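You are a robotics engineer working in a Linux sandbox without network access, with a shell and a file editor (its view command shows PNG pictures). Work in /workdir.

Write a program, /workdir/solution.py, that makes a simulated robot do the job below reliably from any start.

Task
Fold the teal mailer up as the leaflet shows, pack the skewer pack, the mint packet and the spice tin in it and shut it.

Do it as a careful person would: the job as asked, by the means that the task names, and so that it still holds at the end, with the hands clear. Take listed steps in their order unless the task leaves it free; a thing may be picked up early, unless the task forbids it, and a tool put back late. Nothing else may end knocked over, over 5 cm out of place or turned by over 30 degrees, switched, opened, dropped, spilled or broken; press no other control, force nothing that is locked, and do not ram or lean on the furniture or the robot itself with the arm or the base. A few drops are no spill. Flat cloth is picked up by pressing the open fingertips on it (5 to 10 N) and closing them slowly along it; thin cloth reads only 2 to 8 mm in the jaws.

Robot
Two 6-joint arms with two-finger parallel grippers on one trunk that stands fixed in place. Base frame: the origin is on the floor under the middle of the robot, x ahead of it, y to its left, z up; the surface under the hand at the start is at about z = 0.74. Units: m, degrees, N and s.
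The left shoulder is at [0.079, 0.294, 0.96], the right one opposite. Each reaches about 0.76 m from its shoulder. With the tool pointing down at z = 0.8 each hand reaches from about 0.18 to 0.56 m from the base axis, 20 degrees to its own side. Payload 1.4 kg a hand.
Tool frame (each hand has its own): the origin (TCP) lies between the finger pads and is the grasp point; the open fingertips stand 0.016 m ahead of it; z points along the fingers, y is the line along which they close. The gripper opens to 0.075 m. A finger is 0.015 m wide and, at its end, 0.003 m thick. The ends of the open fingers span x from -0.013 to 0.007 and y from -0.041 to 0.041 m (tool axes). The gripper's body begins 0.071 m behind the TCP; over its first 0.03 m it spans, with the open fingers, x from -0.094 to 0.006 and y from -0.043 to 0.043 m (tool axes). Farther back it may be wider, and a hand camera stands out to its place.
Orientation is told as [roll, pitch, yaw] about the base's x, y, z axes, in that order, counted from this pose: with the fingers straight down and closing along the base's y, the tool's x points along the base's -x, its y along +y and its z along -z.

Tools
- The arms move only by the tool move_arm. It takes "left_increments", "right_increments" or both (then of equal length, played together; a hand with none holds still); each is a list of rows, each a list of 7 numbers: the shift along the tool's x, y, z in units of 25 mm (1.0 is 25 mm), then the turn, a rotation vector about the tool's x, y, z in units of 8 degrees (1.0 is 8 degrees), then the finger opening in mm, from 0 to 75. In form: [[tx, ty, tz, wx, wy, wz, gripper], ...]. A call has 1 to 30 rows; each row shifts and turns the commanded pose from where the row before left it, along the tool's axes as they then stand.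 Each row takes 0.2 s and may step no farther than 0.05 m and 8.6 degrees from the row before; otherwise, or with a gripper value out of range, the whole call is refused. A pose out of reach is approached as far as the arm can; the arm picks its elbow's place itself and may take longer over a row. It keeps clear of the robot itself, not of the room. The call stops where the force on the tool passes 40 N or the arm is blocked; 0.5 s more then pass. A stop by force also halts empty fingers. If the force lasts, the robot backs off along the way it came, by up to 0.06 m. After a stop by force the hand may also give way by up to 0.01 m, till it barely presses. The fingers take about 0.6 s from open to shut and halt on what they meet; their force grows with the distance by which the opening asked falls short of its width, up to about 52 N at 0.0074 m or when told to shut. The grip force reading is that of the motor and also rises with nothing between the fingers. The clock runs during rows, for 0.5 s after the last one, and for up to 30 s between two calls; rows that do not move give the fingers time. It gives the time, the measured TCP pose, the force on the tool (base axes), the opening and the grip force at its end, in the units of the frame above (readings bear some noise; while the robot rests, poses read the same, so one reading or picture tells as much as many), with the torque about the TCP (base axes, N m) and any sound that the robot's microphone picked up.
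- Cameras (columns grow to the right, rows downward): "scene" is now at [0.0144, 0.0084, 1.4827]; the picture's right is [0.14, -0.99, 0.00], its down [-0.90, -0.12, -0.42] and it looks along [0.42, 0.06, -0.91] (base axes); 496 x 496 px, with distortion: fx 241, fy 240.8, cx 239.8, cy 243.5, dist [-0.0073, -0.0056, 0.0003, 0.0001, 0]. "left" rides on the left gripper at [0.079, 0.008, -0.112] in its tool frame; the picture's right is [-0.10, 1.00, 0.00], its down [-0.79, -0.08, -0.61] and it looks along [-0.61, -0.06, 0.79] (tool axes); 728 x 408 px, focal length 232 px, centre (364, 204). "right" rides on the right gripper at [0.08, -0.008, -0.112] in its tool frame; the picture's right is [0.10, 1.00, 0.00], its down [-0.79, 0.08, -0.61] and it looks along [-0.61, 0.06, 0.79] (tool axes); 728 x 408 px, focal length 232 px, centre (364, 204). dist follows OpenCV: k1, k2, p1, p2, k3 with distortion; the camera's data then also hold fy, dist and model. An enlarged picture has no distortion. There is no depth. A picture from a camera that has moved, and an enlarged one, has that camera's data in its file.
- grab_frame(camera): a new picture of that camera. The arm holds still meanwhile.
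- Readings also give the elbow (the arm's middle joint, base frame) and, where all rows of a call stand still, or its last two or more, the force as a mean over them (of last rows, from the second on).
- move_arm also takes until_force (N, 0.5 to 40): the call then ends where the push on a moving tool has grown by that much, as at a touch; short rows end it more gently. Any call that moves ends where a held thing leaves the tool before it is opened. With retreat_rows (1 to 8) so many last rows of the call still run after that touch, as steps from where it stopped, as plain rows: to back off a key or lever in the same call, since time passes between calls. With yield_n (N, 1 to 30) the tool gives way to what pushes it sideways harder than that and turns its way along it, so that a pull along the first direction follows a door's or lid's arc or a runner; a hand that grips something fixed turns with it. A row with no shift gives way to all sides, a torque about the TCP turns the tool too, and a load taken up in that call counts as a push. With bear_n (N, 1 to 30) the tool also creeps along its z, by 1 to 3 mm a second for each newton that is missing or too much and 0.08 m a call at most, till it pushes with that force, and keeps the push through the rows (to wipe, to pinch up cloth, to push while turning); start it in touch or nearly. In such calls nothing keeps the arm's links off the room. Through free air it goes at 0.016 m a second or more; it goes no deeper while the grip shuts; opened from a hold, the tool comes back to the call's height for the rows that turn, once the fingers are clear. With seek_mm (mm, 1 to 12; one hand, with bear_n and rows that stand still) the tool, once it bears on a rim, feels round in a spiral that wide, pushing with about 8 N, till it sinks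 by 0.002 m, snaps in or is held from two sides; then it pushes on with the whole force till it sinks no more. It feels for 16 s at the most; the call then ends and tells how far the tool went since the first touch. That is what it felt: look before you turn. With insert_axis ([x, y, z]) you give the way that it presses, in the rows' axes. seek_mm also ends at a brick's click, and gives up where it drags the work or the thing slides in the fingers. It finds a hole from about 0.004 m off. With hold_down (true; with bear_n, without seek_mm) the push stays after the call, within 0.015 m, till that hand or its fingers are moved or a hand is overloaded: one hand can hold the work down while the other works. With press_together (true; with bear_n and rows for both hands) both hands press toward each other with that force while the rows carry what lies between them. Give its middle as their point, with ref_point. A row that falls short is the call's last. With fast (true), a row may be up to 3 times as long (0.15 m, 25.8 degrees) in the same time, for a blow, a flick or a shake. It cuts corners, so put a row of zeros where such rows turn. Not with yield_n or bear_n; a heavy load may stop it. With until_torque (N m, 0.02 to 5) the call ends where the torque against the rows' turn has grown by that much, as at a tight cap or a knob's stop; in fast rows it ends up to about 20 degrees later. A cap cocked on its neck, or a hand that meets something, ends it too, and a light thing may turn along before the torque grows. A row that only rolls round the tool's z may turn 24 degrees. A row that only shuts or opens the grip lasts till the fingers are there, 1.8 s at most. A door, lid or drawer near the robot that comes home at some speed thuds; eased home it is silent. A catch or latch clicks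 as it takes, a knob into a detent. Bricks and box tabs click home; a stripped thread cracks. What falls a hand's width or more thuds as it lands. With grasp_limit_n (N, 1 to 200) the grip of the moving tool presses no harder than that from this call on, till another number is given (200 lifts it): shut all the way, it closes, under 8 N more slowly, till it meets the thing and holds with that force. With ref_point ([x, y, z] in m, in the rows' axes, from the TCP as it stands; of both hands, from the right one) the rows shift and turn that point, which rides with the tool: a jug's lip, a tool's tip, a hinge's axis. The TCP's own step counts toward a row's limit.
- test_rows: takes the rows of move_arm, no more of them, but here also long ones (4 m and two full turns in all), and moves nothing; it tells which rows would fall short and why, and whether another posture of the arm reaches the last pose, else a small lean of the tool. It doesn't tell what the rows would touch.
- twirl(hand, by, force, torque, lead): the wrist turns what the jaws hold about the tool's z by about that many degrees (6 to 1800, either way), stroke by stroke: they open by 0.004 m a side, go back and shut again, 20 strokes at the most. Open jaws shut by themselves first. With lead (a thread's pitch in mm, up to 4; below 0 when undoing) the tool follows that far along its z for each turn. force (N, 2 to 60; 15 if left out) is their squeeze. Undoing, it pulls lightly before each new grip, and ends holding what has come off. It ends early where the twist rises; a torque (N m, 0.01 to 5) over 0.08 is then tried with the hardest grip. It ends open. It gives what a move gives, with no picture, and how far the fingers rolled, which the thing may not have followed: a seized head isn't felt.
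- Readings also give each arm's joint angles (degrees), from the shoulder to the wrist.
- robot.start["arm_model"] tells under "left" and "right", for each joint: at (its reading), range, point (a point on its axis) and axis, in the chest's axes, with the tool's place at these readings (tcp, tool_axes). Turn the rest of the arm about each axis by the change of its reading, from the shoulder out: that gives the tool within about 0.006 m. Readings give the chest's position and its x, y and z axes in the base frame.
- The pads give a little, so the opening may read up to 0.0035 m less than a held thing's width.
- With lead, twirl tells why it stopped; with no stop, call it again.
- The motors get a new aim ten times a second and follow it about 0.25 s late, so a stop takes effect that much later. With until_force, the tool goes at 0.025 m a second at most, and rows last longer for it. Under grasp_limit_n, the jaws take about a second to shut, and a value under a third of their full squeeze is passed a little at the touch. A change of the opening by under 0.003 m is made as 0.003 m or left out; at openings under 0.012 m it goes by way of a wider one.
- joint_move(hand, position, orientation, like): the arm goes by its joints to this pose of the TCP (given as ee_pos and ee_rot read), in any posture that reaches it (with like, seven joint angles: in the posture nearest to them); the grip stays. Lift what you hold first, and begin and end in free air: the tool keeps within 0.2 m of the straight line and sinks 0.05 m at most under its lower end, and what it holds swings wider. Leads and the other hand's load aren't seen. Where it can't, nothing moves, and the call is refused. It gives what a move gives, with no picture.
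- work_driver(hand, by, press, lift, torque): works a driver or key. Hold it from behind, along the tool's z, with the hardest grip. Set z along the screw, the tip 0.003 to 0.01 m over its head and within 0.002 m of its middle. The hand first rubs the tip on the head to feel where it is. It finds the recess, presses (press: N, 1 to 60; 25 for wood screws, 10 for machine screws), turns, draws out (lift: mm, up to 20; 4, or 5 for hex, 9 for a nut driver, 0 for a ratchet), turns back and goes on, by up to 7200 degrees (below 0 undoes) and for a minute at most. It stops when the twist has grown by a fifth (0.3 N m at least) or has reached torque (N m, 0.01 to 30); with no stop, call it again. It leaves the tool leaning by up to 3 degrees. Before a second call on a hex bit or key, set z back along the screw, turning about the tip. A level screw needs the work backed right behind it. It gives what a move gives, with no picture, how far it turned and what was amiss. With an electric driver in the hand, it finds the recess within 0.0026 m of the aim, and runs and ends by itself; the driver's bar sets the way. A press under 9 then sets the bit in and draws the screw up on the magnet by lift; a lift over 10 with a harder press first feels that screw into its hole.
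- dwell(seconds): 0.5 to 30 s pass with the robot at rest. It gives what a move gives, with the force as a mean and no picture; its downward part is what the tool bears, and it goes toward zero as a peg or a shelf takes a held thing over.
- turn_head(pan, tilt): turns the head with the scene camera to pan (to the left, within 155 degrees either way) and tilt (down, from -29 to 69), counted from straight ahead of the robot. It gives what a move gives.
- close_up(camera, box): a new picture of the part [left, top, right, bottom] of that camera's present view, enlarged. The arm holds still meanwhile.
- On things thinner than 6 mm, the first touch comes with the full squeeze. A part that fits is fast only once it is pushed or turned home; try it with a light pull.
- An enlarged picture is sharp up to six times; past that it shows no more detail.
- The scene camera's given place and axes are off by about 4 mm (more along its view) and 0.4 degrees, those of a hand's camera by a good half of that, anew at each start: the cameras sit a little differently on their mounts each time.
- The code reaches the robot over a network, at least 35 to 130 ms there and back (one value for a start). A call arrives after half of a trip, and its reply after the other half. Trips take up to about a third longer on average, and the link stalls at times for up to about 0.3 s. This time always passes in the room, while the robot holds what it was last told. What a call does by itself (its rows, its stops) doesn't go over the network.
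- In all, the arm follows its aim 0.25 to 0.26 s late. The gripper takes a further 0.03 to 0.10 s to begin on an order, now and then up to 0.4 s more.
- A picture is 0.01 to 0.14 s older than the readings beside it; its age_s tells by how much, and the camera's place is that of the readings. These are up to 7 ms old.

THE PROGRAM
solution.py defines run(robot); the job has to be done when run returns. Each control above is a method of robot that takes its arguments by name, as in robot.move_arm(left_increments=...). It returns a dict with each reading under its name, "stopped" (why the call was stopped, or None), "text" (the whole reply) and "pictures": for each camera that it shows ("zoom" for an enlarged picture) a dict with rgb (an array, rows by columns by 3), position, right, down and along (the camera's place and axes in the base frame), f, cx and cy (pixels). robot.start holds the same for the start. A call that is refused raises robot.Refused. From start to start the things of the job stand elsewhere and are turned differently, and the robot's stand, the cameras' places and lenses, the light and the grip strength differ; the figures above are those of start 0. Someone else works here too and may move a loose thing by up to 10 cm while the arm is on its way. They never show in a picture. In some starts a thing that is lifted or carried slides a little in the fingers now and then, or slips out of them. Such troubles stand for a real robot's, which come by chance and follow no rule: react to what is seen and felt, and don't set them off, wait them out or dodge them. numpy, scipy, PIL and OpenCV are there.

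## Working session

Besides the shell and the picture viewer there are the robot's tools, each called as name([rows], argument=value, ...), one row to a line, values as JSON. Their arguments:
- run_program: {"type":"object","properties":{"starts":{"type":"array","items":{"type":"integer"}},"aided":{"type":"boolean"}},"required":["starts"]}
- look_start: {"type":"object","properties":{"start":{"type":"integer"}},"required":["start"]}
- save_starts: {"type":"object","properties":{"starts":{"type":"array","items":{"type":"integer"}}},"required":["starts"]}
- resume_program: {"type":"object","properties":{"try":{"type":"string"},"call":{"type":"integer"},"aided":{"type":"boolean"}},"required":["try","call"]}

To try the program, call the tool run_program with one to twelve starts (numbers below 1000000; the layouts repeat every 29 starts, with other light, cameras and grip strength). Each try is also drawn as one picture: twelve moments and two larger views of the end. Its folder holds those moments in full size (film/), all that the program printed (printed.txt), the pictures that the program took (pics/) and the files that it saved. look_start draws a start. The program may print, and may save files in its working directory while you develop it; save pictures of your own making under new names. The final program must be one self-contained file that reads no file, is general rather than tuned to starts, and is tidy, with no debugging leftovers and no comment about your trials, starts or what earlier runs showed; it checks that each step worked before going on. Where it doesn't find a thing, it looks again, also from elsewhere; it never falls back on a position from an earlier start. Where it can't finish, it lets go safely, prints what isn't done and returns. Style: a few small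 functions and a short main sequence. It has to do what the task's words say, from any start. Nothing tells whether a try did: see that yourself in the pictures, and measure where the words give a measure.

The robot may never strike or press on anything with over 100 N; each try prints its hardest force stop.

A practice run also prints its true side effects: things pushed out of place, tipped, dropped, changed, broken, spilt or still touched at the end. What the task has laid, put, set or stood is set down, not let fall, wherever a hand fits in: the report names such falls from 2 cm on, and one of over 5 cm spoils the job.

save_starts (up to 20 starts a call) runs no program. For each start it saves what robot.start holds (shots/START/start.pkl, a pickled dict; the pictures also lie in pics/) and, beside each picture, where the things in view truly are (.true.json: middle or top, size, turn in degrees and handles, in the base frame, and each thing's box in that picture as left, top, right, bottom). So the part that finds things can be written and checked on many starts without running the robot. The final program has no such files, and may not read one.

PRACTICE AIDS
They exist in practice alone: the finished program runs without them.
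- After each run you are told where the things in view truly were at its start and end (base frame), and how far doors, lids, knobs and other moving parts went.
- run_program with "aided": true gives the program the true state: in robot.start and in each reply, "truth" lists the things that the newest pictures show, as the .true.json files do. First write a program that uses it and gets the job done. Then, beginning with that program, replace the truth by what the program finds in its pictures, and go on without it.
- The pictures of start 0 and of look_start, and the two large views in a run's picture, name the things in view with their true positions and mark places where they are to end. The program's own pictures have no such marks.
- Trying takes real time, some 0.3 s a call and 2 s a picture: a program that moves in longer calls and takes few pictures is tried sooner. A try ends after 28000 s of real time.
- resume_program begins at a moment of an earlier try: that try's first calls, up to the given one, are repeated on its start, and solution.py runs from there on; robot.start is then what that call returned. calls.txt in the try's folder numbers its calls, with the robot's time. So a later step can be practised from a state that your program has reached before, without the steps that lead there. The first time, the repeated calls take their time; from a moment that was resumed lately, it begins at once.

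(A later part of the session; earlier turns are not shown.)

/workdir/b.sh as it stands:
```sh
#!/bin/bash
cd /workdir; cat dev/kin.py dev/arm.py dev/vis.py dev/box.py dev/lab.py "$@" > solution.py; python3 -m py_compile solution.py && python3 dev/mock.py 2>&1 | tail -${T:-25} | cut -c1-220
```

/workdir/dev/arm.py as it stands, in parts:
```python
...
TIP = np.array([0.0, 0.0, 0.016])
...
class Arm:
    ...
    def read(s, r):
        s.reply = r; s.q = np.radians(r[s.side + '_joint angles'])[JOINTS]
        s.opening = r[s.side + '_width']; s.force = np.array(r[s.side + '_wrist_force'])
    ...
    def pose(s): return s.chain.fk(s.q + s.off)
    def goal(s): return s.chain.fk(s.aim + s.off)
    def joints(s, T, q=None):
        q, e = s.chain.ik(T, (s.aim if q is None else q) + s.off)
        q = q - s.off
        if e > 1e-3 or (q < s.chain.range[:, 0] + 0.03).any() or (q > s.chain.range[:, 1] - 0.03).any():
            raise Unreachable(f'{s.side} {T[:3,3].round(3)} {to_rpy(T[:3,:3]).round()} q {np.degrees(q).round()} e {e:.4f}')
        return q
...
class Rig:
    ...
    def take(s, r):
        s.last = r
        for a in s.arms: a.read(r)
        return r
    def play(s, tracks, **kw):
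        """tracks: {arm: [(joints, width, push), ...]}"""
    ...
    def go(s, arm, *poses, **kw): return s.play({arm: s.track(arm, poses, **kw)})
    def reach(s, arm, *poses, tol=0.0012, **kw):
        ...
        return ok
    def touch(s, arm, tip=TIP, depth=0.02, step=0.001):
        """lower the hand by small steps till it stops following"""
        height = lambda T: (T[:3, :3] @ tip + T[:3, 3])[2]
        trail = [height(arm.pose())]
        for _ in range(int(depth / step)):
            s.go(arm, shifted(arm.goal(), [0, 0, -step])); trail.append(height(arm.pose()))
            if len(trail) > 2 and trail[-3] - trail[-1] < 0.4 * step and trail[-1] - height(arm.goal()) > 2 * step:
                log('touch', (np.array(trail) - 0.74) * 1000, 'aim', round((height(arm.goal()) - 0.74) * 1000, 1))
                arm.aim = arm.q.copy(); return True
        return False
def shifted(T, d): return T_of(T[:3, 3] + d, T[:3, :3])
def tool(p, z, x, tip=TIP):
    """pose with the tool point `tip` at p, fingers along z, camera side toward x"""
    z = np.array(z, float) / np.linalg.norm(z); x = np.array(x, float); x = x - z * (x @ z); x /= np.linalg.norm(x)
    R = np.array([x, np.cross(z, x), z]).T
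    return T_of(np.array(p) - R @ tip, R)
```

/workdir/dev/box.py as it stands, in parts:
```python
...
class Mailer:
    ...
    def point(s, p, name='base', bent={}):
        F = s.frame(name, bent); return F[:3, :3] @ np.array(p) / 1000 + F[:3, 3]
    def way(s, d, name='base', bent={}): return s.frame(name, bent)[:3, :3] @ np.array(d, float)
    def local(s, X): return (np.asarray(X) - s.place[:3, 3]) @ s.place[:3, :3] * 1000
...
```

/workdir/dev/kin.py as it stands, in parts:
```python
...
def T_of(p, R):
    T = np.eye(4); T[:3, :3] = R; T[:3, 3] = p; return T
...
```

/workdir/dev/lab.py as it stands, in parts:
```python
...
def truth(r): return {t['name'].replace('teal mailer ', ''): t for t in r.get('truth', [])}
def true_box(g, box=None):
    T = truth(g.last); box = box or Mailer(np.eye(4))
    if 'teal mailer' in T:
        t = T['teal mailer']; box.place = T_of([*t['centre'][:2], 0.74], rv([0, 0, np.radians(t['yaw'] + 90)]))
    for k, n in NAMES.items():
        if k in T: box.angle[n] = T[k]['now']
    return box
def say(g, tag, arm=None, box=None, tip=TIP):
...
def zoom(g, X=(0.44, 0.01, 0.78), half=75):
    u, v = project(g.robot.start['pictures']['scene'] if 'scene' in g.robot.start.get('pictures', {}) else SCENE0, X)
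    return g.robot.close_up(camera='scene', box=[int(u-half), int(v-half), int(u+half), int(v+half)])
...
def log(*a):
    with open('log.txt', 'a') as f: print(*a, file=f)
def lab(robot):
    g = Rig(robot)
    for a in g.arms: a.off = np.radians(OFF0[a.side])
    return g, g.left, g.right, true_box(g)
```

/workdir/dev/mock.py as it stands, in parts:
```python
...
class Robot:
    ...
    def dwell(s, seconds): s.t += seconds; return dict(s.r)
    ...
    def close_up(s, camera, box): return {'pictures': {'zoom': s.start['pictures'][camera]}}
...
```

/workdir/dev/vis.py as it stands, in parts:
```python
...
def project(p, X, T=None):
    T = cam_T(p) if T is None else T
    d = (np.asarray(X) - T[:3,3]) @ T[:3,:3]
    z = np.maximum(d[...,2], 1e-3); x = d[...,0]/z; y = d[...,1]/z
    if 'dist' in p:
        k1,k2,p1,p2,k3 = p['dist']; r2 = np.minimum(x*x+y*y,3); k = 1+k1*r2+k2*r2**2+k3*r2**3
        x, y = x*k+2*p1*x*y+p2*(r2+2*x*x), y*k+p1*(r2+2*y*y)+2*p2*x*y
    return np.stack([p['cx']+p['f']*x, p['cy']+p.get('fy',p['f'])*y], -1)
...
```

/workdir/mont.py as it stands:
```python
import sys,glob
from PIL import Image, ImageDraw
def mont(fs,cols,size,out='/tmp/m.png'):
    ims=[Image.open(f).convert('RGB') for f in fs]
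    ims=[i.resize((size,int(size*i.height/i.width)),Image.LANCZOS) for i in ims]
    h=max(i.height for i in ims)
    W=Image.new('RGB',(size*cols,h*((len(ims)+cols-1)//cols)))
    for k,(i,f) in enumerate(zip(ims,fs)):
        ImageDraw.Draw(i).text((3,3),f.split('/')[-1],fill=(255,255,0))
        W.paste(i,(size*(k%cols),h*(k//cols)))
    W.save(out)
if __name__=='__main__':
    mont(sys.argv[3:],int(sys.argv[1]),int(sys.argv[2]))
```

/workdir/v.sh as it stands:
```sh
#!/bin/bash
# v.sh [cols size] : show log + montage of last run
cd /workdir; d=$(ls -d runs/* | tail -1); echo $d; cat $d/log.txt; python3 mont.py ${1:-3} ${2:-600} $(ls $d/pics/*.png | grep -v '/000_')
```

```bash
cd /workdir; for d in 008 009 010; do echo == $d; cut -c1-150 runs/${d}_start0/log.txt | sed 's/\[0.4[0-9]*, [-0-9.]*, 0.74[0-9]*\] -[0-9.]* t0//' | head -24; done; sed -n 1,22p dev/e3.py | cut -c1-170
```

```text
== 008
[8.4] hold:   | tip [ 1.1 30.5  6.8] err [1.  0.6 4.7] F [ 0.3  2.8 17. ] w 0.0 
[11.9] above 45:   | tip [   0.5 -242.7   19.2] err [ 0.5  0.1 -1. ] F [ 1.3 -2.1  2.3] w 40.0 
[12.9] down:   | tip [   1.7 -242.9   16. ] err [ 1.6 -0.   1.3] F [ 0.6 -1.7  4.4] w 40.0 
[14.5] in -246:   | tip [   3.1 -236.4   16.7] err [ 3.  -5.6  1.5] F [ 6.3 -3.7 -3.6] w 40.0 
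[15.7] in -238:   | tip [   6.8 -233.2   17. ] err [  6.3 -10.3   1.8] F [ 6.3 -8.2 -1.1] w 40.0 
[16.6] in -232:   | tip [   8.6 -233.    16.4] err [  8.  -15.9   1.4] F [ 6.6 -9.8  0.4] w 40.3 
[17.7] up 2:   | tip [   7.4 -232.7   16.7] err [  6.9 -15.6  -3. ] F [ 6.5 -8.  -3.7] w 40.3 
[18.7] up 4:   | tip [   5.9 -232.7   16.9] err [  5.5 -15.7  -7.6] F [ 7.  -8.3 -4.7] w 40.5 
[20.0] up 8:   | tip [  -2.3 -216.7   27.8] err [-2.1 -1.  -6.5] F [ 7.3 -1.9 -4.6] w 40.0 
[21.2] up 12:   | tip [   1.5 -216.    40.9] err [ 1.4 -1.9 -3. ] F [ 5.2 -2.4 -3.5] w 40.0 
[22.9] up 20:   | tip [   1.3 -211.9   58.5] err [ 1.3 -2.7 -4. ] F [ 0.3  0.  -4.3] w 40.0 
[24.7] up 30:   | tip [  -0.1 -202.8   79.4] err [ 0.  -3.1 -5.1] F [-1.3 -1.8 -4.4] w 40.0 
[25.9] away:   | tip [   2.5 -255.4   84.9] err [ 2.3 -0.5 -0.3] F [-8.1  4.1  0.9] w 40.0 
[30.7] above 57:   | tip [  -1.5 -245.9   22.9] err [-1.4  0.3 -0.1] F [ 4.7 -4.6 -3.6] w 40.0 
[31.7] down:   | tip [  -0.7 -246.7   19.2] err [-0.8 -0.4  1.7] F [-4.4  1.   3.8] w 40.0 
[33.3] in -246:   | tip [   1.3 -242.6   19.8] err [ 1.  -8.2  1.9] F [ 6.3 -7.1 -3.4] w 40.0 
[34.5] in -238:   | tip [   4.2 -236.7   20.4] err [  3.8 -10.3   2.4] F [ 4.7 -9.6 -2.8] w 40.0 
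[35.7] in -232:   | tip [   8.  -235.6   19.9] err [  7.3 -15.2   2. ] F [  6.3 -11.9  -0.4] w 40.0 
[36.8] up 2:   | tip [   7.1 -235.6   20.5] err [  6.4 -15.2  -2.3] F [  5.7 -10.3  -3.1] w 40.3 
[37.8] up 4:   | tip [   6.5 -235.8   20.9] err [  5.8 -15.6  -6.6] F [ 6.5 -9.5 -4.5] w 40.3 
[39.1] up 8:  rT=3 rI=3 | tip [   5.4 -234.5   29.1] err [  4.8 -15.1  -8. ] F [  6.9 -10.7  -5.3] w 40.3 
[40.2] up 12:  rT=7 rI=7 | tip [   5.1 -232.5   38.9] err [  4.6 -14.8  -7.7] F [  6.9 -10.1  -4.2] w 40.3 
[41.9] up 20:  rO=3 rT=13 rI=13 | tip [   5.4 -225.8   59. ] err [  4.8 -13.   -6.2] F [ 5.7 -8.7 -2.1] w 40.3 
[43.8] up 30:  rO=8 rT=23 rI=15 | tip [   5.2 -213.3   81.5] err [  4.7 -10.   -5.7] F [ 6.9 -7.5 -2.3] w 40.0 
== 009
[7.8] hold:   | tip [ 0.  78.9  7.2] err [ 0.  -0.8  5. ] F [-1.5  1.3 15.3] w 0.0 
[11.5] in:   | tip [   4.2 -231.9   12.4] err [  3.9 -17.7   2.1] F [ 6.3 -9.2  2.4] w 40.3 
[12.9] up 10:   | tip [  -1.5 -214.7   31.5] err [-1.3 -0.9 -3.6] F [ 0.9  3.  -4.5] w 40.0 
[14.3] up 20:   | tip [  -0.1 -210.7   55.5] err [ 0.  -1.4 -3.3] F [ 0.   2.  -3.2] w 40.0 
[15.8] up 30:   | tip [  -1.  -203.    76.7] err [-0.9 -1.7 -4.1] F [-0.6  1.8 -4.5] w 40.0 
[17.1] up 40:   | tip [  -0.6 -191.2   97.1] err [-0.5 -1.1 -3.7] F [ 0.   1.5 -4.2] w 40.0 
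[18.5] up 50:   | tip [   0.5 -176.7  112.9] err [ 0.5 -0.7 -5.1] F [ 7.9 -4.1 -2.2] w 40.0 
[19.9] up 60:   | tip [   0.3 -160.7  127.2] err [ 0.3 -1.4 -4.9] F [ 8.5 -4.8 -2.8] w 40.0 
[21.3] up 70:   | tip [  -0.8 -141.7  137.5] err [-0.7 -0.9 -4.9] F [ 8.8 -4.9 -3. ] w 40.0 
== 010
[7.6] hold:   | tip [ 0.4 79.   6.8] err [ 0.4 -0.8  4.6] F [-0.2  3.3 16.4] w 0.0 
[11.3] down:   | tip [   2.7 -226.8    8.1] err [ 2.6 -1.1  2.9] F [ 1.2 -1.2  5.3] w 60.1 
[13.3] in:   | tip [   5.3 -218.2    7.7] err [  4.9 -15.9   2.7] F [-9.2 -5.6  3.9] w 60.3 
[15.0] up 10:  rO=4 rT=3 rI=2 | tip [   4.5 -217.9   26.4] err [  4.3 -15.3  -7.1] F [-1.  -0.3 -5.5] w 60.3 
[16.6] up 20:  rO=8 rT=8 rI=7 | tip [   4.9 -214.    51.4] err [  4.6 -16.   -7. ] F [-0.7 -1.3 -4.1] w 60.3 
[18.0] up 30:  rO=12 rT=13 rI=12 | tip [   4.3 -205.8   73.3] err [  4.1 -15.6  -8.3] F [ 0.3 -1.1 -4. ] w 60.3 
[19.4] up 40:  rT=4 rI=-2 | tip [   2.4 -186.9   98.9] err [ 2.3 -8.4 -4.2] F [ 0.6 -0.8 -3.6] w 60.1 
[20.8] up 50:  rT=4 rI=-2 | tip [   4.3 -169.6  118.9] err [ 4.1 -5.1 -2.8] F [ 5.2 -1.6 -1.9] w 60.1 
[22.4] up 60:  rT=4 rI=-2 | tip [  -0.1 -149.1  133.2] err [-0.  -0.9 -3.8] F [ 9.3 -2.3 -1.2] w 60.1 
[24.6] away:  rT=4 rI=-2 | tip [   2.2 -261.1  135.5] err [ 2.1 -1.3  1.4] F [-7.8  4.7 -1. ] w 60.1 
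[28.8] under:  rT=7 rI=1 | tip [  18.9 -238.7    6.4] err [0. 0. 0.] F [-2.2  1.8  2.1] w 0.0 
[31.7] fold 60:  rO=32 rT=10 rI=2 | tip [  -4.6 -141.1   42. ] err [ -4.5  -6.9 -11.2] F [ 6.5 -5.8 -5.4] w 0.0 
[33.3] released:  lfe=1 lbe=1 rO=20 rT=10 rI=3 | tip [  -3.  -161.4   22.4] err [-2.7 -0.3  1. ] F [-7.   3.7  3.2] w 0.
[37.9] later:  lfe=1 lbe=1 rO=20 rT=10 rI=3 |  
[39.9] fold 90:  lfe=1 lbe=1 rO=43 rT=9 rI=1 | tip [  -6.6 -107.1   54.4] err [-6.4 -4.  -7.3] F [ 1.1 -4.2  2.7] w 0.0 
[42.1] released:  lfe=1 lbe=1 rO=18 rT=8 rI=1 | tip [  -3.3 -160.3   22.4] err [-3.   0.8  1. ] F [-6.5  3.4  3.9] w 0.0
[46.6] later:  lfe=1 lbe=1 rO=18 rT=8 rI=1 |  
[49.1] fold 110:  lfe=1 lbe=1 rO=32 rT=8 rI=2 | tip [ -6.9 -82.7  56.7] err [-6.5 -1.  -1.6] F [ 2.  -2.6  3.9] w 0.0 
[51.7] released:  lfe=1 lbe=1 rO=18 rT=8 rI=1 | tip [  -2.9 -161.    22.3] err [-2.7  0.1  0.9] F [-7.1  4.   3.5] w 0.0 
[56.3] later:  lfe=1 lbe=1 rO=18 rT=8 rI=1 |  
[59.1] fold 130:  lfe=1 lbe=1 rO=23 rT=8 rI=2 | tip [ -7.1 -62.9  46.8] err [-6.7  0.2 -0.8] F [-5.2 -3.4  4.4] w 0.0 
[62.2] released:  lfe=1 lbe=1 rO=18 rT=8 rI=1 | tip [  -3.5 -159.5   23.2] err [-3.2  1.5  1.8] F [-7.6  3.3  4.3] w 0.0 
[66.8] later:  lfe=1 lbe=1 rO=18 rT=8 rI=1 |  
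[97.3] later:  lfe=1 lbe=1 rO=18 rT=8 rI=1 |  
def run(robot):
    g, L, R = lab(robot)
    M = true_frame(robot.start); P = frameP(M)
    lo = np.array([0, -0.0215, 0.016])
    zR = [0.1, 0.7, -0.7]; zL = [0.3, -0.4, -0.85]
    g.go(R, tool(P(0, -265, 60), zR, [-1, 0, 0], lo), width=40)
    g.go(L, tool(P(0, 30, 20), zL, [-1, 0, 0]), tool(P(0, 30, 2), zL, [-1, 0, 0]), width=0, step=0.015)
    g.go(L, L.goal(), push=[0, 0, -10]); say(g, 'hold', L, M)
    for tilt in (45, 57, 30):
        t = np.radians(tilt); zR = [0.1, np.sin(t), -np.cos(t)]
        g.reach(R, tool(P(0, -270, 40), zR, [-1, 0, 0], lo), tool(P(0, -258, 5), zR, [-1, 0, 0], lo)); say(g, f'above {tilt}', R, M)
        g.go(R, tool(P(0, -258, -0.5), zR, [-1, 0, 0], lo), step=0.003); say(g, f'down', R, M)
        for v in (-246, -238, -232):
            g.go(R, tool(P(0, v, 0), zR, [-1, 0, 0], lo), step=0.003); say(g, f'in {v}', R, M)
        robot.close_up(camera='right', box=[240, 120, 420, 240])
        for a in (2, 4, 8, 12, 20, 30):
            t = np.radians(a)
            g.go(R, tool(P(0, -103 - 129*np.cos(t), 139*np.sin(t)), zR, [-1, 0, 0], lo), step=0.004); say(g, f'up {a}', R, M)
            if a in (4, 12): robot.grab_frame(camera='right')
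        g.go(R, tool(P(0, -270, 70), zR, [-1, 0, 0], lo)); say(g, 'away', R, M)
        if truth(g.last)['right outer wall']['now'] > 3: break
    g.take(robot.dwell(seconds=5)); say(g, 'later')
```

```bash
cd /workdir; python3 - <<'E'
s=open('dev/arm.py').read()
a=s.index("    def touch(s"); b=s.index("def shifted")
s=s[:a]+'''    def touch(s, arm, tip=TIP, step=0.004):
        """lower the hand till it stops following"""
        height = lambda T: (T[:3, :3] @ tip + T[:3, 3])[2]
        trail = [height(arm.pose())]
        for _ in range(8):
            s.go(arm, shifted(arm.goal(), [0, 0, -step]), step=0.002); trail.append(height(arm.pose()))
            if trail[-2] - trail[-1] < 0.3 * step and trail[-1] - height(arm.goal()) > 0.0045:
                log('touch', (np.array(trail) - 0.74) * 1000, 'aim', round((height(arm.goal()) - 0.74) * 1000, 1))
                arm.aim = arm.q.copy(); return True
        return False
'''+s[b:]
open('dev/arm.py','w').write(s)
E
cat > dev/e8.py <<'E'
def hold(g, arm, box, u, v, z, x, force=12):
    g.go(arm, box.tool((u, v, 60), z, x), width=0)
    g.reach(arm, box.tool((u, v, 15), z, x), step=0.015)
    g.touch(arm)
    g.go(arm, arm.goal(), push=[0, 0, -force]); say(g, 'hold', arm, box)
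def run(robot):
    g, L, R, box = lab(robot)
    def Z(tilt): t = np.radians(tilt); return [np.sin(t), 0.35, -np.cos(t)]
    X = [0, -1, 0]; W = 55; V = 22
    lo = np.array([0.006, W / 2000, 0.016]); lo[1] *= -np.sign(box.tool((0, 0, 0), Z(15), X)[0, 1])
    g.go(R, box.tool((-140, -100, 120), Z(15), X, lo), width=W)
    hold(g, L, box, 40, V + 10, [0.1, -0.6, -0.8], [0, 1, 0]); true_box(g, box)
    def arc(a, r, tilt, tip=lo, v=V, dz=0): t = np.radians(a); return box.tool((-61.5 - r*np.cos(t), v, r*np.sin(t) + dz), Z(tilt), X, tip)
    def lift(angles, F, h, t0):
        tr = []; q = R.aim
        for a in angles:
            q = R.joints(arc(a, 70, t0 + a*0.45, dz=h), q); t = np.radians(a); tr.append((q, W, box.way([F*np.cos(t), 0, F*np.sin(t)])))
        g.play({R: tr}); say(g, f'up {a}', R, box, lo)
    for k, (F, t0, da) in enumerate(((4, 7, 7), (7, 7, 7), (7, 7, 2), (7, 25, 7))):
        at = lambda s, h: box.tool((-131.5 + s, V, h), Z(t0), X, lo)
        g.go(R, at(-8, 25))
        g.reach(R, at(-5, 8))
        g.touch(R, lo); say(g, f'down {F} {t0} {da}', R, box, lo)
        h = box.local(R.pose()[:3, 3] + R.pose()[:3, :3] @ lo)[2]
        g.go(R, at(0, h), push=box.way([F, 0, -2]), step=0.003); say(g, f'in {F}', R, box, lo)
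        lift(range(da, 15, da), F, h, t0); a = 14
        g.take(robot.dwell(seconds=1)); say(g, 'dwell')
        if truth(g.last)['front wall']['now'] > 5:
            robot.close_up(camera='right', box=[340, 130, 460, 220])
            lift([22, 30, 38, 45], F, h, t0); lift([52, 60], F, h, t0); a = 60
        g.go(R, arc(a, 90, t0 + a*0.45, dz=h), step=0.015); say(g, 'away', R, box, lo); true_box(g, box)
        if box.angle['front'] > 10: break
    g.go(R, arc(45, 105, 25, TIP, -60), arc(10, 85, 25, TIP, -60), width=0)
    if box.angle['front'] < 15: return
    for top in (70, 90, 105, 120, 135):
        g.go(R, *[arc(a, 50, 35, TIP, -60) for a in range(15, top + 1, 5)], step=0.012); say(g, f'fold {top}', R, box)
        if top in (120,): zoom(g)
        g.go(R, *[arc(a, 50, 35, TIP, -60) for a in range(top, 14, -15)], step=0.02); say(g, f'released', R, box)
    zoom(g)
E
./b.sh dev/e8.py
```

```text
mock ok 42 s
```

run_program(starts=[0], aided=true)

```text
start 0: the program ran to its end; ended at 72 s after 61 calls; force stops 0; side effects: kit box is still touched; picture: runs/019_start0/film.png
truly, at the start (base frame, m): teal mailer middle [0.424, 0.016, 0.741], turned -90.0 degrees; skewer pack middle [0.3, -0.295, 0.748], turned -112.0 degrees; teal mailer inside top [0.428, 0.016, 0.743], turned -90.0 degrees; mint packet middle [0.284, 0.262, 0.748], turned -157.0 degrees; spice tin middle [0.228, 0.411, 0.748], turned -64.0 degrees; teal mailer left front ear middle [0.329, 0.144, 0.741], turned to -0.0 degrees (shut 90.0, open 0.0); teal mailer front wall middle [0.327, 0.017, 0.741], turned to 0.0 degrees (shut 90.0, open 0.0); teal mailer right front ear middle [0.327, -0.111, 0.741], turned to -0.0 degrees (shut 90.0, open 0.0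); teal mailer left wall top middle [0.425, 0.194, 0.741], turned to 0.0 degrees (shut 90.0, open 0.0); teal mailer left inner wall middle [0.425, 0.232, 0.741], turned to 0.0 degrees (shut 90.0, open 0.0); teal mailer left outer wall middle [0.425, 0.155, 0.741], turned to 0.0 degrees (shut 90.0, open 0.0); teal mailer right outer wall middle [0.423, -0.123, 0.741], turned to 0.0 degrees (shut 90.0, open 0.0); teal mailer right wall top middle [0.423, -0.162, 0.741], turned to 0.0 degrees (shut 90.0, open 0.0); teal mailer left back ear middle [0.52, 0.143, 0.741], turned to 0.0 degrees (shut 90.0, open 0.0); teal mailer right inner wall middle [0.422, -0.2, 0.741], turned to 0.0 degrees (shut 90.0, open 0.0); teal mailer right back ear middle [0.519, -0.112, 0.741], turned to 0.0 degrees (shut 90.0, open 0.0)
truly, at the end (base frame, m): teal mailer middle [0.435, 0.012, 0.741], turned -90.0 degrees; skewer pack middle [0.3, -0.295, 0.748], turned -112.0 degrees; teal mailer inside top [0.439, 0.012, 0.743], turned -90.0 degrees; mint packet middle [0.284, 0.262, 0.748], turned -157.0 degrees; spice tin middle [0.228, 0.411, 0.748], turned -64.0 degrees; teal mailer back wall middle [0.532, 0.012, 0.741], turned to 0.0 degrees (shut 90.0, open 0.0); teal mailer front wall middle [0.338, 0.012, 0.742], turned to -0.0 degrees (shut 90.0, open 0.0); teal mailer right front ear middle [0.34, -0.116, 0.742], turned to 0.0 degrees (shut 90.0, open 0.0); teal mailer left outer wall middle [0.434, 0.151, 0.742], turned to 0.1 degrees (shut 90.0, open 0.0); teal mailer left back ear middle [0.53, 0.14, 0.742], turned to 0.1 degrees (shut 90.0, open 0.0); teal mailer left wall top middle [0.434, 0.19, 0.742], turned to -0.0 degrees (shut 90.0, open 0.0); teal mailer left front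 ear middle [0.339, 0.139, 0.742], turned to 0.0 degrees (shut 90.0, open 0.0); teal mailer lid middle [0.628, 0.013, 0.742], turned to -0.0 degrees (shut 90.0, open 0.0); teal mailer right outer wall middle [0.436, -0.127, 0.742], turned to 0.1 degrees (shut 90.0, open 0.0); teal mailer left lid wing middle [0.627, 0.132, 0.742], turned to 0.0 degrees (shut 90.0, open 0.0); teal mailer left inner wall middle [0.434, 0.228, 0.742], turned to -0.0 degrees (shut 90.0, open 0.0)
truly, parts that move: teal mailer left front ear turns from 90 (shut) to 0 (open) degrees: -0 at the start, -0 to -0 on the way, 0 at the end; teal mailer front wall turns from 90 (shut) to 0 (open) degrees: 0 at the start, 0 to 0.3 on the way, -0 at the end; teal mailer right front ear turns from 90 (shut) to 0 (open) degrees: -0 at the start, -0 to -0 on the way, 0 at the end; teal mailer left wall top turns from 90 (shut) to 0 (open) degrees: 0 at the start, 0 to 0 on the way, -0 at the end; teal mailer left inner wall turns from 90 (shut) to 0 (open) degrees: 0 at the start, 0 to 0 on the way, -0 at the end; teal mailer left outer wall turns from 90 (shut) to 0 (open) degrees: 0 at the start, 0 to 0.1 on the way, 0.1 at the end; teal mailer right outer wall turns from 90 (shut) to 0 (open) degrees: 0 at the start, 0 to 0.1 on the way, 0.1 at the end; teal mailer right wall top turns from 90 (shut) to 0 (open) degrees: 0 at the start, 0 to 0 on the way, 0 at the end
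```

```bash
cd /workdir; ./v.sh 3 400
```

```text
runs/019_start0
touch [15.2 11.   9.7  9.3] aim 3.0
[16] hold: [0.425, 0.015, 0.741] -90.0 t0  | tip [40.1 32.5  8.1] err [-0.4  2.  -1.2] F [-2.9  1.6 16.9] w 0.0 
touch [8.8 7.4 6.3] aim 0.0
[24] down 4 7 7: [0.425, 0.015, 0.741] -90.0 t0  | tip [-132.6   26.2    6.3] err [0. 0. 0.] F [-0.4  0.8  4.9] w 55.0 
[25] in 4: [0.425, 0.015, 0.741] -90.0 t0  | tip [-116.5   20.1    7.8] err [15.  -1.9  1.5] F [-5.1 -5.9  3.1] w 55.0 
[26] up 14: [0.425, 0.015, 0.741] -90.0 t0  | tip [-101.1   32.4   36.7] err [28.3 10.4 13.5] F [ 4.7  5.7 -1.7] w 55.0 
[28] dwell: [0.425, 0.015, 0.741] -90.0 t0  |  
[29] away: [0.425, 0.015, 0.741] -90.0 t0  | tip [-138.4   25.9   27. ] err [10.4  3.9 -1. ] F [ 5.   6.7 -3.6] w 55.0 
touch [8.6 3.8 3.4 3.4] aim -4.0
[37] down 7 7 7: [0.425, 0.015, 0.741] -90.0 t0  | tip [-135.6   22.6    3.4] err [0. 0. 0.] F [-0.6 -1.2  8.2] w 55.0 
[39] in 7: [0.425, 0.015, 0.741] -90.0 t0  | tip [-130.4   21.5    3.5] err [ 1.1 -0.5  0.1] F [-12.5  -6.7   5.3] w 55.7 
[40] up 14: [0.43, 0.013, 0.741] -90.0 t0  | tip [-96.7  31.9  34.2] err [32.7  9.9 13.8] F [ 0.2  3.1 -2.5] w 55.0 
[41] dwell: [0.43, 0.013, 0.741] -90.0 t0  |  
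[42] away: [0.43, 0.013, 0.741] -90.0 t0  | tip [-139.3   24.9   24.8] err [ 9.5  2.9 -0.4] F [ 4.9  6.  -3.2] w 55.0 
touch [7.9 5.5 3.2 3.2] aim -4.0
[50] down 7 7 2: [0.43, 0.013, 0.741] -90.0 t0  | tip [-134.4   24.3    3.2] err [0. 0. 0.] F [-0.6  0.   7.6] w 55.0 
[51] in 7: [0.43, 0.013, 0.741] -90.0 t0  | tip [-130.7   23.3    3.2] err [0.8 1.3 0.1] F [-12.9  -6.7   3.7] w 55.4 
STOP  ['row 3 (row 3: the arm would meet the other arm; short by 0.004 m and 1.0 degrees)']
[52] up 14: [0.434, 0.012, 0.741] -90.0 t0  | tip [-127.2   24.     5.1] err [0. 0. 0.] F [ 2.5  6.2 -3.1] w 55.4 
[54] dwell: [0.435, 0.012, 0.741] -90.0 t0  |  
[55] away: [0.435, 0.012, 0.741] -90.0 t0  | tip [-104.5   37.9   46.2] err [44.3 15.9 21.3] F [ 4.   6.3 -2.7] w 55.0 
touch [21.2 16.  13.6  8.9  8.5] aim -8.0
[65] down 7 25 7: [0.435, 0.012, 0.741] -90.0 t0  | tip [-107.5   32.3    8.5] err [0. 0. 0.] F [-4.6 -3.8  6.9] w 55.0 
STOP  ['row 2 (row 2: the arm would meet the other arm; short by 0.004 m and 1.0 degrees)']
[66] in 7: [0.435, 0.012, 0.741] -90.0 t0  | tip [-71.   35.2  30. ] err [0. 0. 0.] F [-1.  -0.2 -4.4] w 55.0 
[67] up 14: [0.435, 0.012, 0.741] -90.0 t0  | tip [-88.7  43.3  69. ] err [40.7 21.3 43.5] F [ 5.1  6.7 -1.8] w 55.0 
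[68] dwell: [0.435, 0.012, 0.741] -90.0 t0  |  
[70] away: [0.435, 0.012, 0.741] -90.0 t0  | tip [-140.3   25.5   42.2] err [ 8.6  3.5 11.9] F [ 4.1  6.2 -4.2] w 55.0 Traceback (most recent call last):
  File "/workdir/mont.py", line 13, in <module>
    mont(sys.argv[3:],int(sys.argv[1]),int(sys.argv[2]))
    ~~~~^^^^^^^^^^^^^^^^^^^^^^^^^^^^^^^^^^^^^^^^^^^^^^^^
  File "/workdir/mont.py", line 6, in mont
    h=max(i.height for i in ims)
ValueError: max() iterable argument is empty
```

```bash
cd /workdir; cat >> dev/lab.py <<'E'
MOUNT = {h: T_of([x, y, -0.112], Rot.from_matrix(np.array([[-0.1 * s, 1, 0], [-0.79, -0.08 * s, -0.61], [-0.61, -0.06 * s, 0.79]]).T).as_matrix()) for h, x, y, s in (('left', .079, .008, 1), ('right', .08, -.008, -1))}
def peek(g, arm, X, half=34):
    u, v = project(dict(f=232, cx=364, cy=204), X, arm.pose() @ MOUNT[arm.side])
    u = np.clip(u, half, 728 - half); v = np.clip(v, half, 408 - half)
    return g.robot.close_up(camera=arm.side, box=[int(u-half), int(v-half), int(u+half), int(v+half)])
def at(arm, tip=TIP): return arm.pose()[:3, 3] + arm.pose()[:3, :3] @ tip
def hold(g, arm, box, u, v, z, x, force=12):
    g.go(arm, box.tool((u, v, 60), z, x), width=0)
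    g.reach(arm, box.tool((u, v, 15), z, x), step=0.015)
    g.touch(arm)
    g.go(arm, arm.goal(), push=[0, 0, -force]); say(g, 'hold', arm, box)
E
cat > dev/e8.py <<'E'
def run(robot):
    g, L, R, box = lab(robot)
    def Z(tilt): t = np.radians(tilt); return [np.sin(t), 0.35, -np.cos(t)]
    X = [0, -1, 0]; W = 45; V = 22
    lo = np.array([0.006, W / 2000, 0.016]); lo[1] *= -np.sign(box.tool((0, 0, 0), Z(15), X)[0, 1])
    g.go(R, box.tool((-140, -100, 120), Z(15), X, lo), width=W)
    hold(g, L, box, 40, V + 15, [0.1, -0.6, -0.8], [-0.4, 1, 0]); true_box(g, box)
    def look(tag): say(g, tag, R, box, lo); peek(g, R, at(R, lo), 20); peek(g, L, box.point((-131, V, 4)), 25)
    for F, t0 in ((4, 12), (4, 35)):
        P = lambda s, h: box.tool((-131.5 + s, V, h), Z(t0), X, lo)
        g.go(R, P(-12, 25))
        g.reach(R, P(-7, 12))
        g.touch(R, lo); look('down')
        h = box.local(at(R, lo))[2]
        g.go(R, P(0, h), push=box.way([F, 0, -1]), step=0.003); look('in')
        for dz in (2, 4, 6, 9):
            g.go(R, P(0, h + dz), push=box.way([F, 0, 0]), step=0.003); look(f'up {dz}')
        g.go(R, P(-20, h + 15)); true_box(g, box)
E
./b.sh dev/e8.py
```

```text
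<lambda>:34<259 trunk 6 right body
run:261<64 trunk 8 right body
run:264<64 trunk 5 right body
mock ok 27 s
```

run_program(starts=[0], aided=true)

```text
start 0: the program ran to its end; ended at 45 s after 62 calls; force stops 0; side effects: kit box is still touched; picture: runs/020_start0/film.png
truly, at the start (base frame, m): teal mailer middle [0.424, 0.016, 0.741], turned -90.0 degrees; skewer pack middle [0.3, -0.295, 0.748], turned -112.0 degrees; teal mailer inside top [0.428, 0.016, 0.743], turned -90.0 degrees; mint packet middle [0.284, 0.262, 0.748], turned -157.0 degrees; spice tin middle [0.228, 0.411, 0.748], turned -64.0 degrees; teal mailer left front ear middle [0.329, 0.144, 0.741], turned to -0.0 degrees (shut 90.0, open 0.0); teal mailer front wall middle [0.327, 0.017, 0.741], turned to 0.0 degrees (shut 90.0, open 0.0); teal mailer right front ear middle [0.327, -0.111, 0.741], turned to -0.0 degrees (shut 90.0, open 0.0); teal mailer left wall top middle [0.425, 0.194, 0.741], turned to 0.0 degrees (shut 90.0, open 0.0); teal mailer left inner wall middle [0.425, 0.232, 0.741], turned to 0.0 degrees (shut 90.0, open 0.0); teal mailer left outer wall middle [0.425, 0.155, 0.741], turned to 0.0 degrees (shut 90.0, open 0.0); teal mailer right outer wall middle [0.423, -0.123, 0.741], turned to 0.0 degrees (shut 90.0, open 0.0); teal mailer right wall top middle [0.423, -0.162, 0.741], turned to 0.0 degrees (shut 90.0, open 0.0); teal mailer left back ear middle [0.52, 0.143, 0.741], turned to 0.0 degrees (shut 90.0, open 0.0); teal mailer right inner wall middle [0.422, -0.2, 0.741], turned to 0.0 degrees (shut 90.0, open 0.0); teal mailer right back ear middle [0.519, -0.112, 0.741], turned to 0.0 degrees (shut 90.0, open 0.0)
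truly, at the end (base frame, m): teal mailer middle [0.425, 0.015, 0.741], turned -90.0 degrees; skewer pack middle [0.3, -0.295, 0.748], turned -112.0 degrees; teal mailer inside top [0.429, 0.015, 0.743], turned -90.0 degrees; mint packet middle [0.284, 0.262, 0.748], turned -157.0 degrees; spice tin middle [0.228, 0.411, 0.748], turned -64.0 degrees; teal mailer front wall middle [0.328, 0.015, 0.742], turned to 0.8 degrees (shut 90.0, open 0.0); teal mailer back wall middle [0.522, 0.014, 0.741], turned to 0.0 degrees (shut 90.0, open 0.0); teal mailer left back ear middle [0.521, 0.142, 0.742], turned to 0.0 degrees (shut 90.0, open 0.0); teal mailer left outer wall middle [0.425, 0.154, 0.742], turned to 0.0 degrees (shut 90.0, open 0.0); teal mailer left front ear middle [0.33, 0.142, 0.742], turned to 0.0 degrees (shut 90.0, open 0.0); teal mailer left wall top middle [0.425, 0.192, 0.742], turned to -0.0 degrees (shut 90.0, open 0.0); teal mailer lid middle [0.618, 0.014, 0.742], turned to -0.0 degrees (shut 90.0, open 0.0); teal mailer right front ear middle [0.329, -0.113, 0.742], turned to -0.0 degrees (shut 90.0, open 0.0); teal mailer left lid wing middle [0.618, 0.133, 0.742], turned to 0.0 degrees (shut 90.0, open 0.0); teal mailer left inner wall middle [0.425, 0.231, 0.742], turned to -0.0 degrees (shut 90.0, open 0.0); teal mailer right back ear middle [0.521, -0.113, 0.742], turned to 0.0 degrees (shut 90.0, open 0.0)
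truly, parts that move: teal mailer left front ear turns from 90 (shut) to 0 (open) degrees: -0 at the start, -0 to -0 on the way, 0 at the end; teal mailer front wall turns from 90 (shut) to 0 (open) degrees: 0 at the start, 0 to 3 on the way, 0.8 at the end; teal mailer right front ear turns from 90 (shut) to 0 (open) degrees: -0 at the start, -0 to -0 on the way, -0 at the end; teal mailer left wall top turns from 90 (shut) to 0 (open) degrees: 0 at the start, 0 to 0 on the way, -0 at the end; teal mailer left inner wall turns from 90 (shut) to 0 (open) degrees: 0 at the start, 0 to 0 on the way, -0 at the end; teal mailer left outer wall turns from 90 (shut) to 0 (open) degrees: 0 at the start, 0 to 0 on the way, 0 at the end; teal mailer right outer wall turns from 90 (shut) to 0 (open) degrees: 0 at the start, 0 to 0 on the way, 0 at the end; teal mailer right wall top turns from 90 (shut) to 0 (open) degrees: 0 at the start, 0 to 0 on the way, 0 at the end
```

```bash
cd /workdir; d=$(ls -d runs/* | tail -1); cat $d/log.txt; f=($(ls $d/pics/*zoom.png)); o=""; for k in 0 2 4 6 8 10 1 3 5 7 9 11 12 14 16 18 20 22 13 15 17 19 21 23; do o="$o ${f[$k]}"; done; python3 mont.py 6 280 $o
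```

```text
touch [13.9 12.5 11.  10.5] aim 3.0
[16] hold: [0.424, 0.015, 0.741] -90.0 t0  | tip [39.6 37.   9.3] err [-0.2  1.4 -1.3] F [ 1.   2.1 14.7] w 0.0 
touch [12.9 10.   6.   4.4  3.3] aim -4.0
[24] down: [0.424, 0.015, 0.741] -90.0 t0  | tip [-136.2   25.     3.3] err [0. 0. 0.] F [-1.1 -0.2  8.9] w 45.1 
[25] in: [0.424, 0.015, 0.741] -90.0 t0  | tip [-131.7   24.6    4.4] err [-0.2  2.6  1.1] F [-9.8 -6.4  1.1] w 45.3 
[26] up 2: [0.424, 0.015, 0.741] -90.0 t0  | tip [-131.2   24.7    5.9] err [0.3 2.7 0.6] F [-6.  -1.2 -2.9] w 45.3 
[27] up 4: [0.424, 0.015, 0.741] -90.0 t0 front=1 | tip [-131.    25.     6.8] err [ 0.5  3.  -0.6] F [-6.8 -0.8 -4.8] w 45.3 
[28] up 6: [0.425, 0.015, 0.741] -90.0 t0 front=1 | tip [-131.    23.5    6.5] err [ 0.5  1.5 -2.8] F [-4.8 -0.2 -5.4] w 45.3 
[28] up 9: [0.425, 0.015, 0.741] -90.0 t0 front=2 | tip [-130.4   24.4    8.4] err [ 1.1  2.4 -3.9] F [-4.2 -0.1 -5.8] w 45.3 
touch [10.8  7.7  6.5  5.8] aim 0.0
[38] down: [0.425, 0.015, 0.741] -90.0 t0 front=1 | tip [-139.1   23.4    5.8] err [0. 0. 0.] F [-1.2 -2.4  9.5] w 44.9 
[40] in: [0.425, 0.015, 0.741] -90.0 t0 front=1 | tip [-133.    20.6    5.9] err [-1.5 -1.4  0.1] F [-8.7 -6.4  4.7] w 45.1 
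[41] up 2: [0.425, 0.015, 0.741] -90.0 t0 front=1 | tip [-131.6   20.9    7.1] err [-0.1 -1.1 -0.8] F [-5.7 -1.2 -4.3] w 45.3 
[42] up 4: [0.425, 0.015, 0.741] -90.0 t0 front=1 | tip [-131.5   21.2    7.9] err [ 0.  -0.8 -2. ] F [-5.5 -1.2 -4.6] w 45.3 
[43] up 6: [0.425, 0.015, 0.741] -90.0 t0 front=1 | tip [-131.7   21.4    7.9] err [-0.2 -0.6 -4. ] F [-5.2 -1.1 -5.8] w 45.3 
[44] up 9: [0.425, 0.015, 0.741] -90.0 t0 front=3 | tip [-131.7   21.5   10.4] err [-0.2 -0.5 -4.5] F [-3.8  0.4 -8.2] w 45.3 
```

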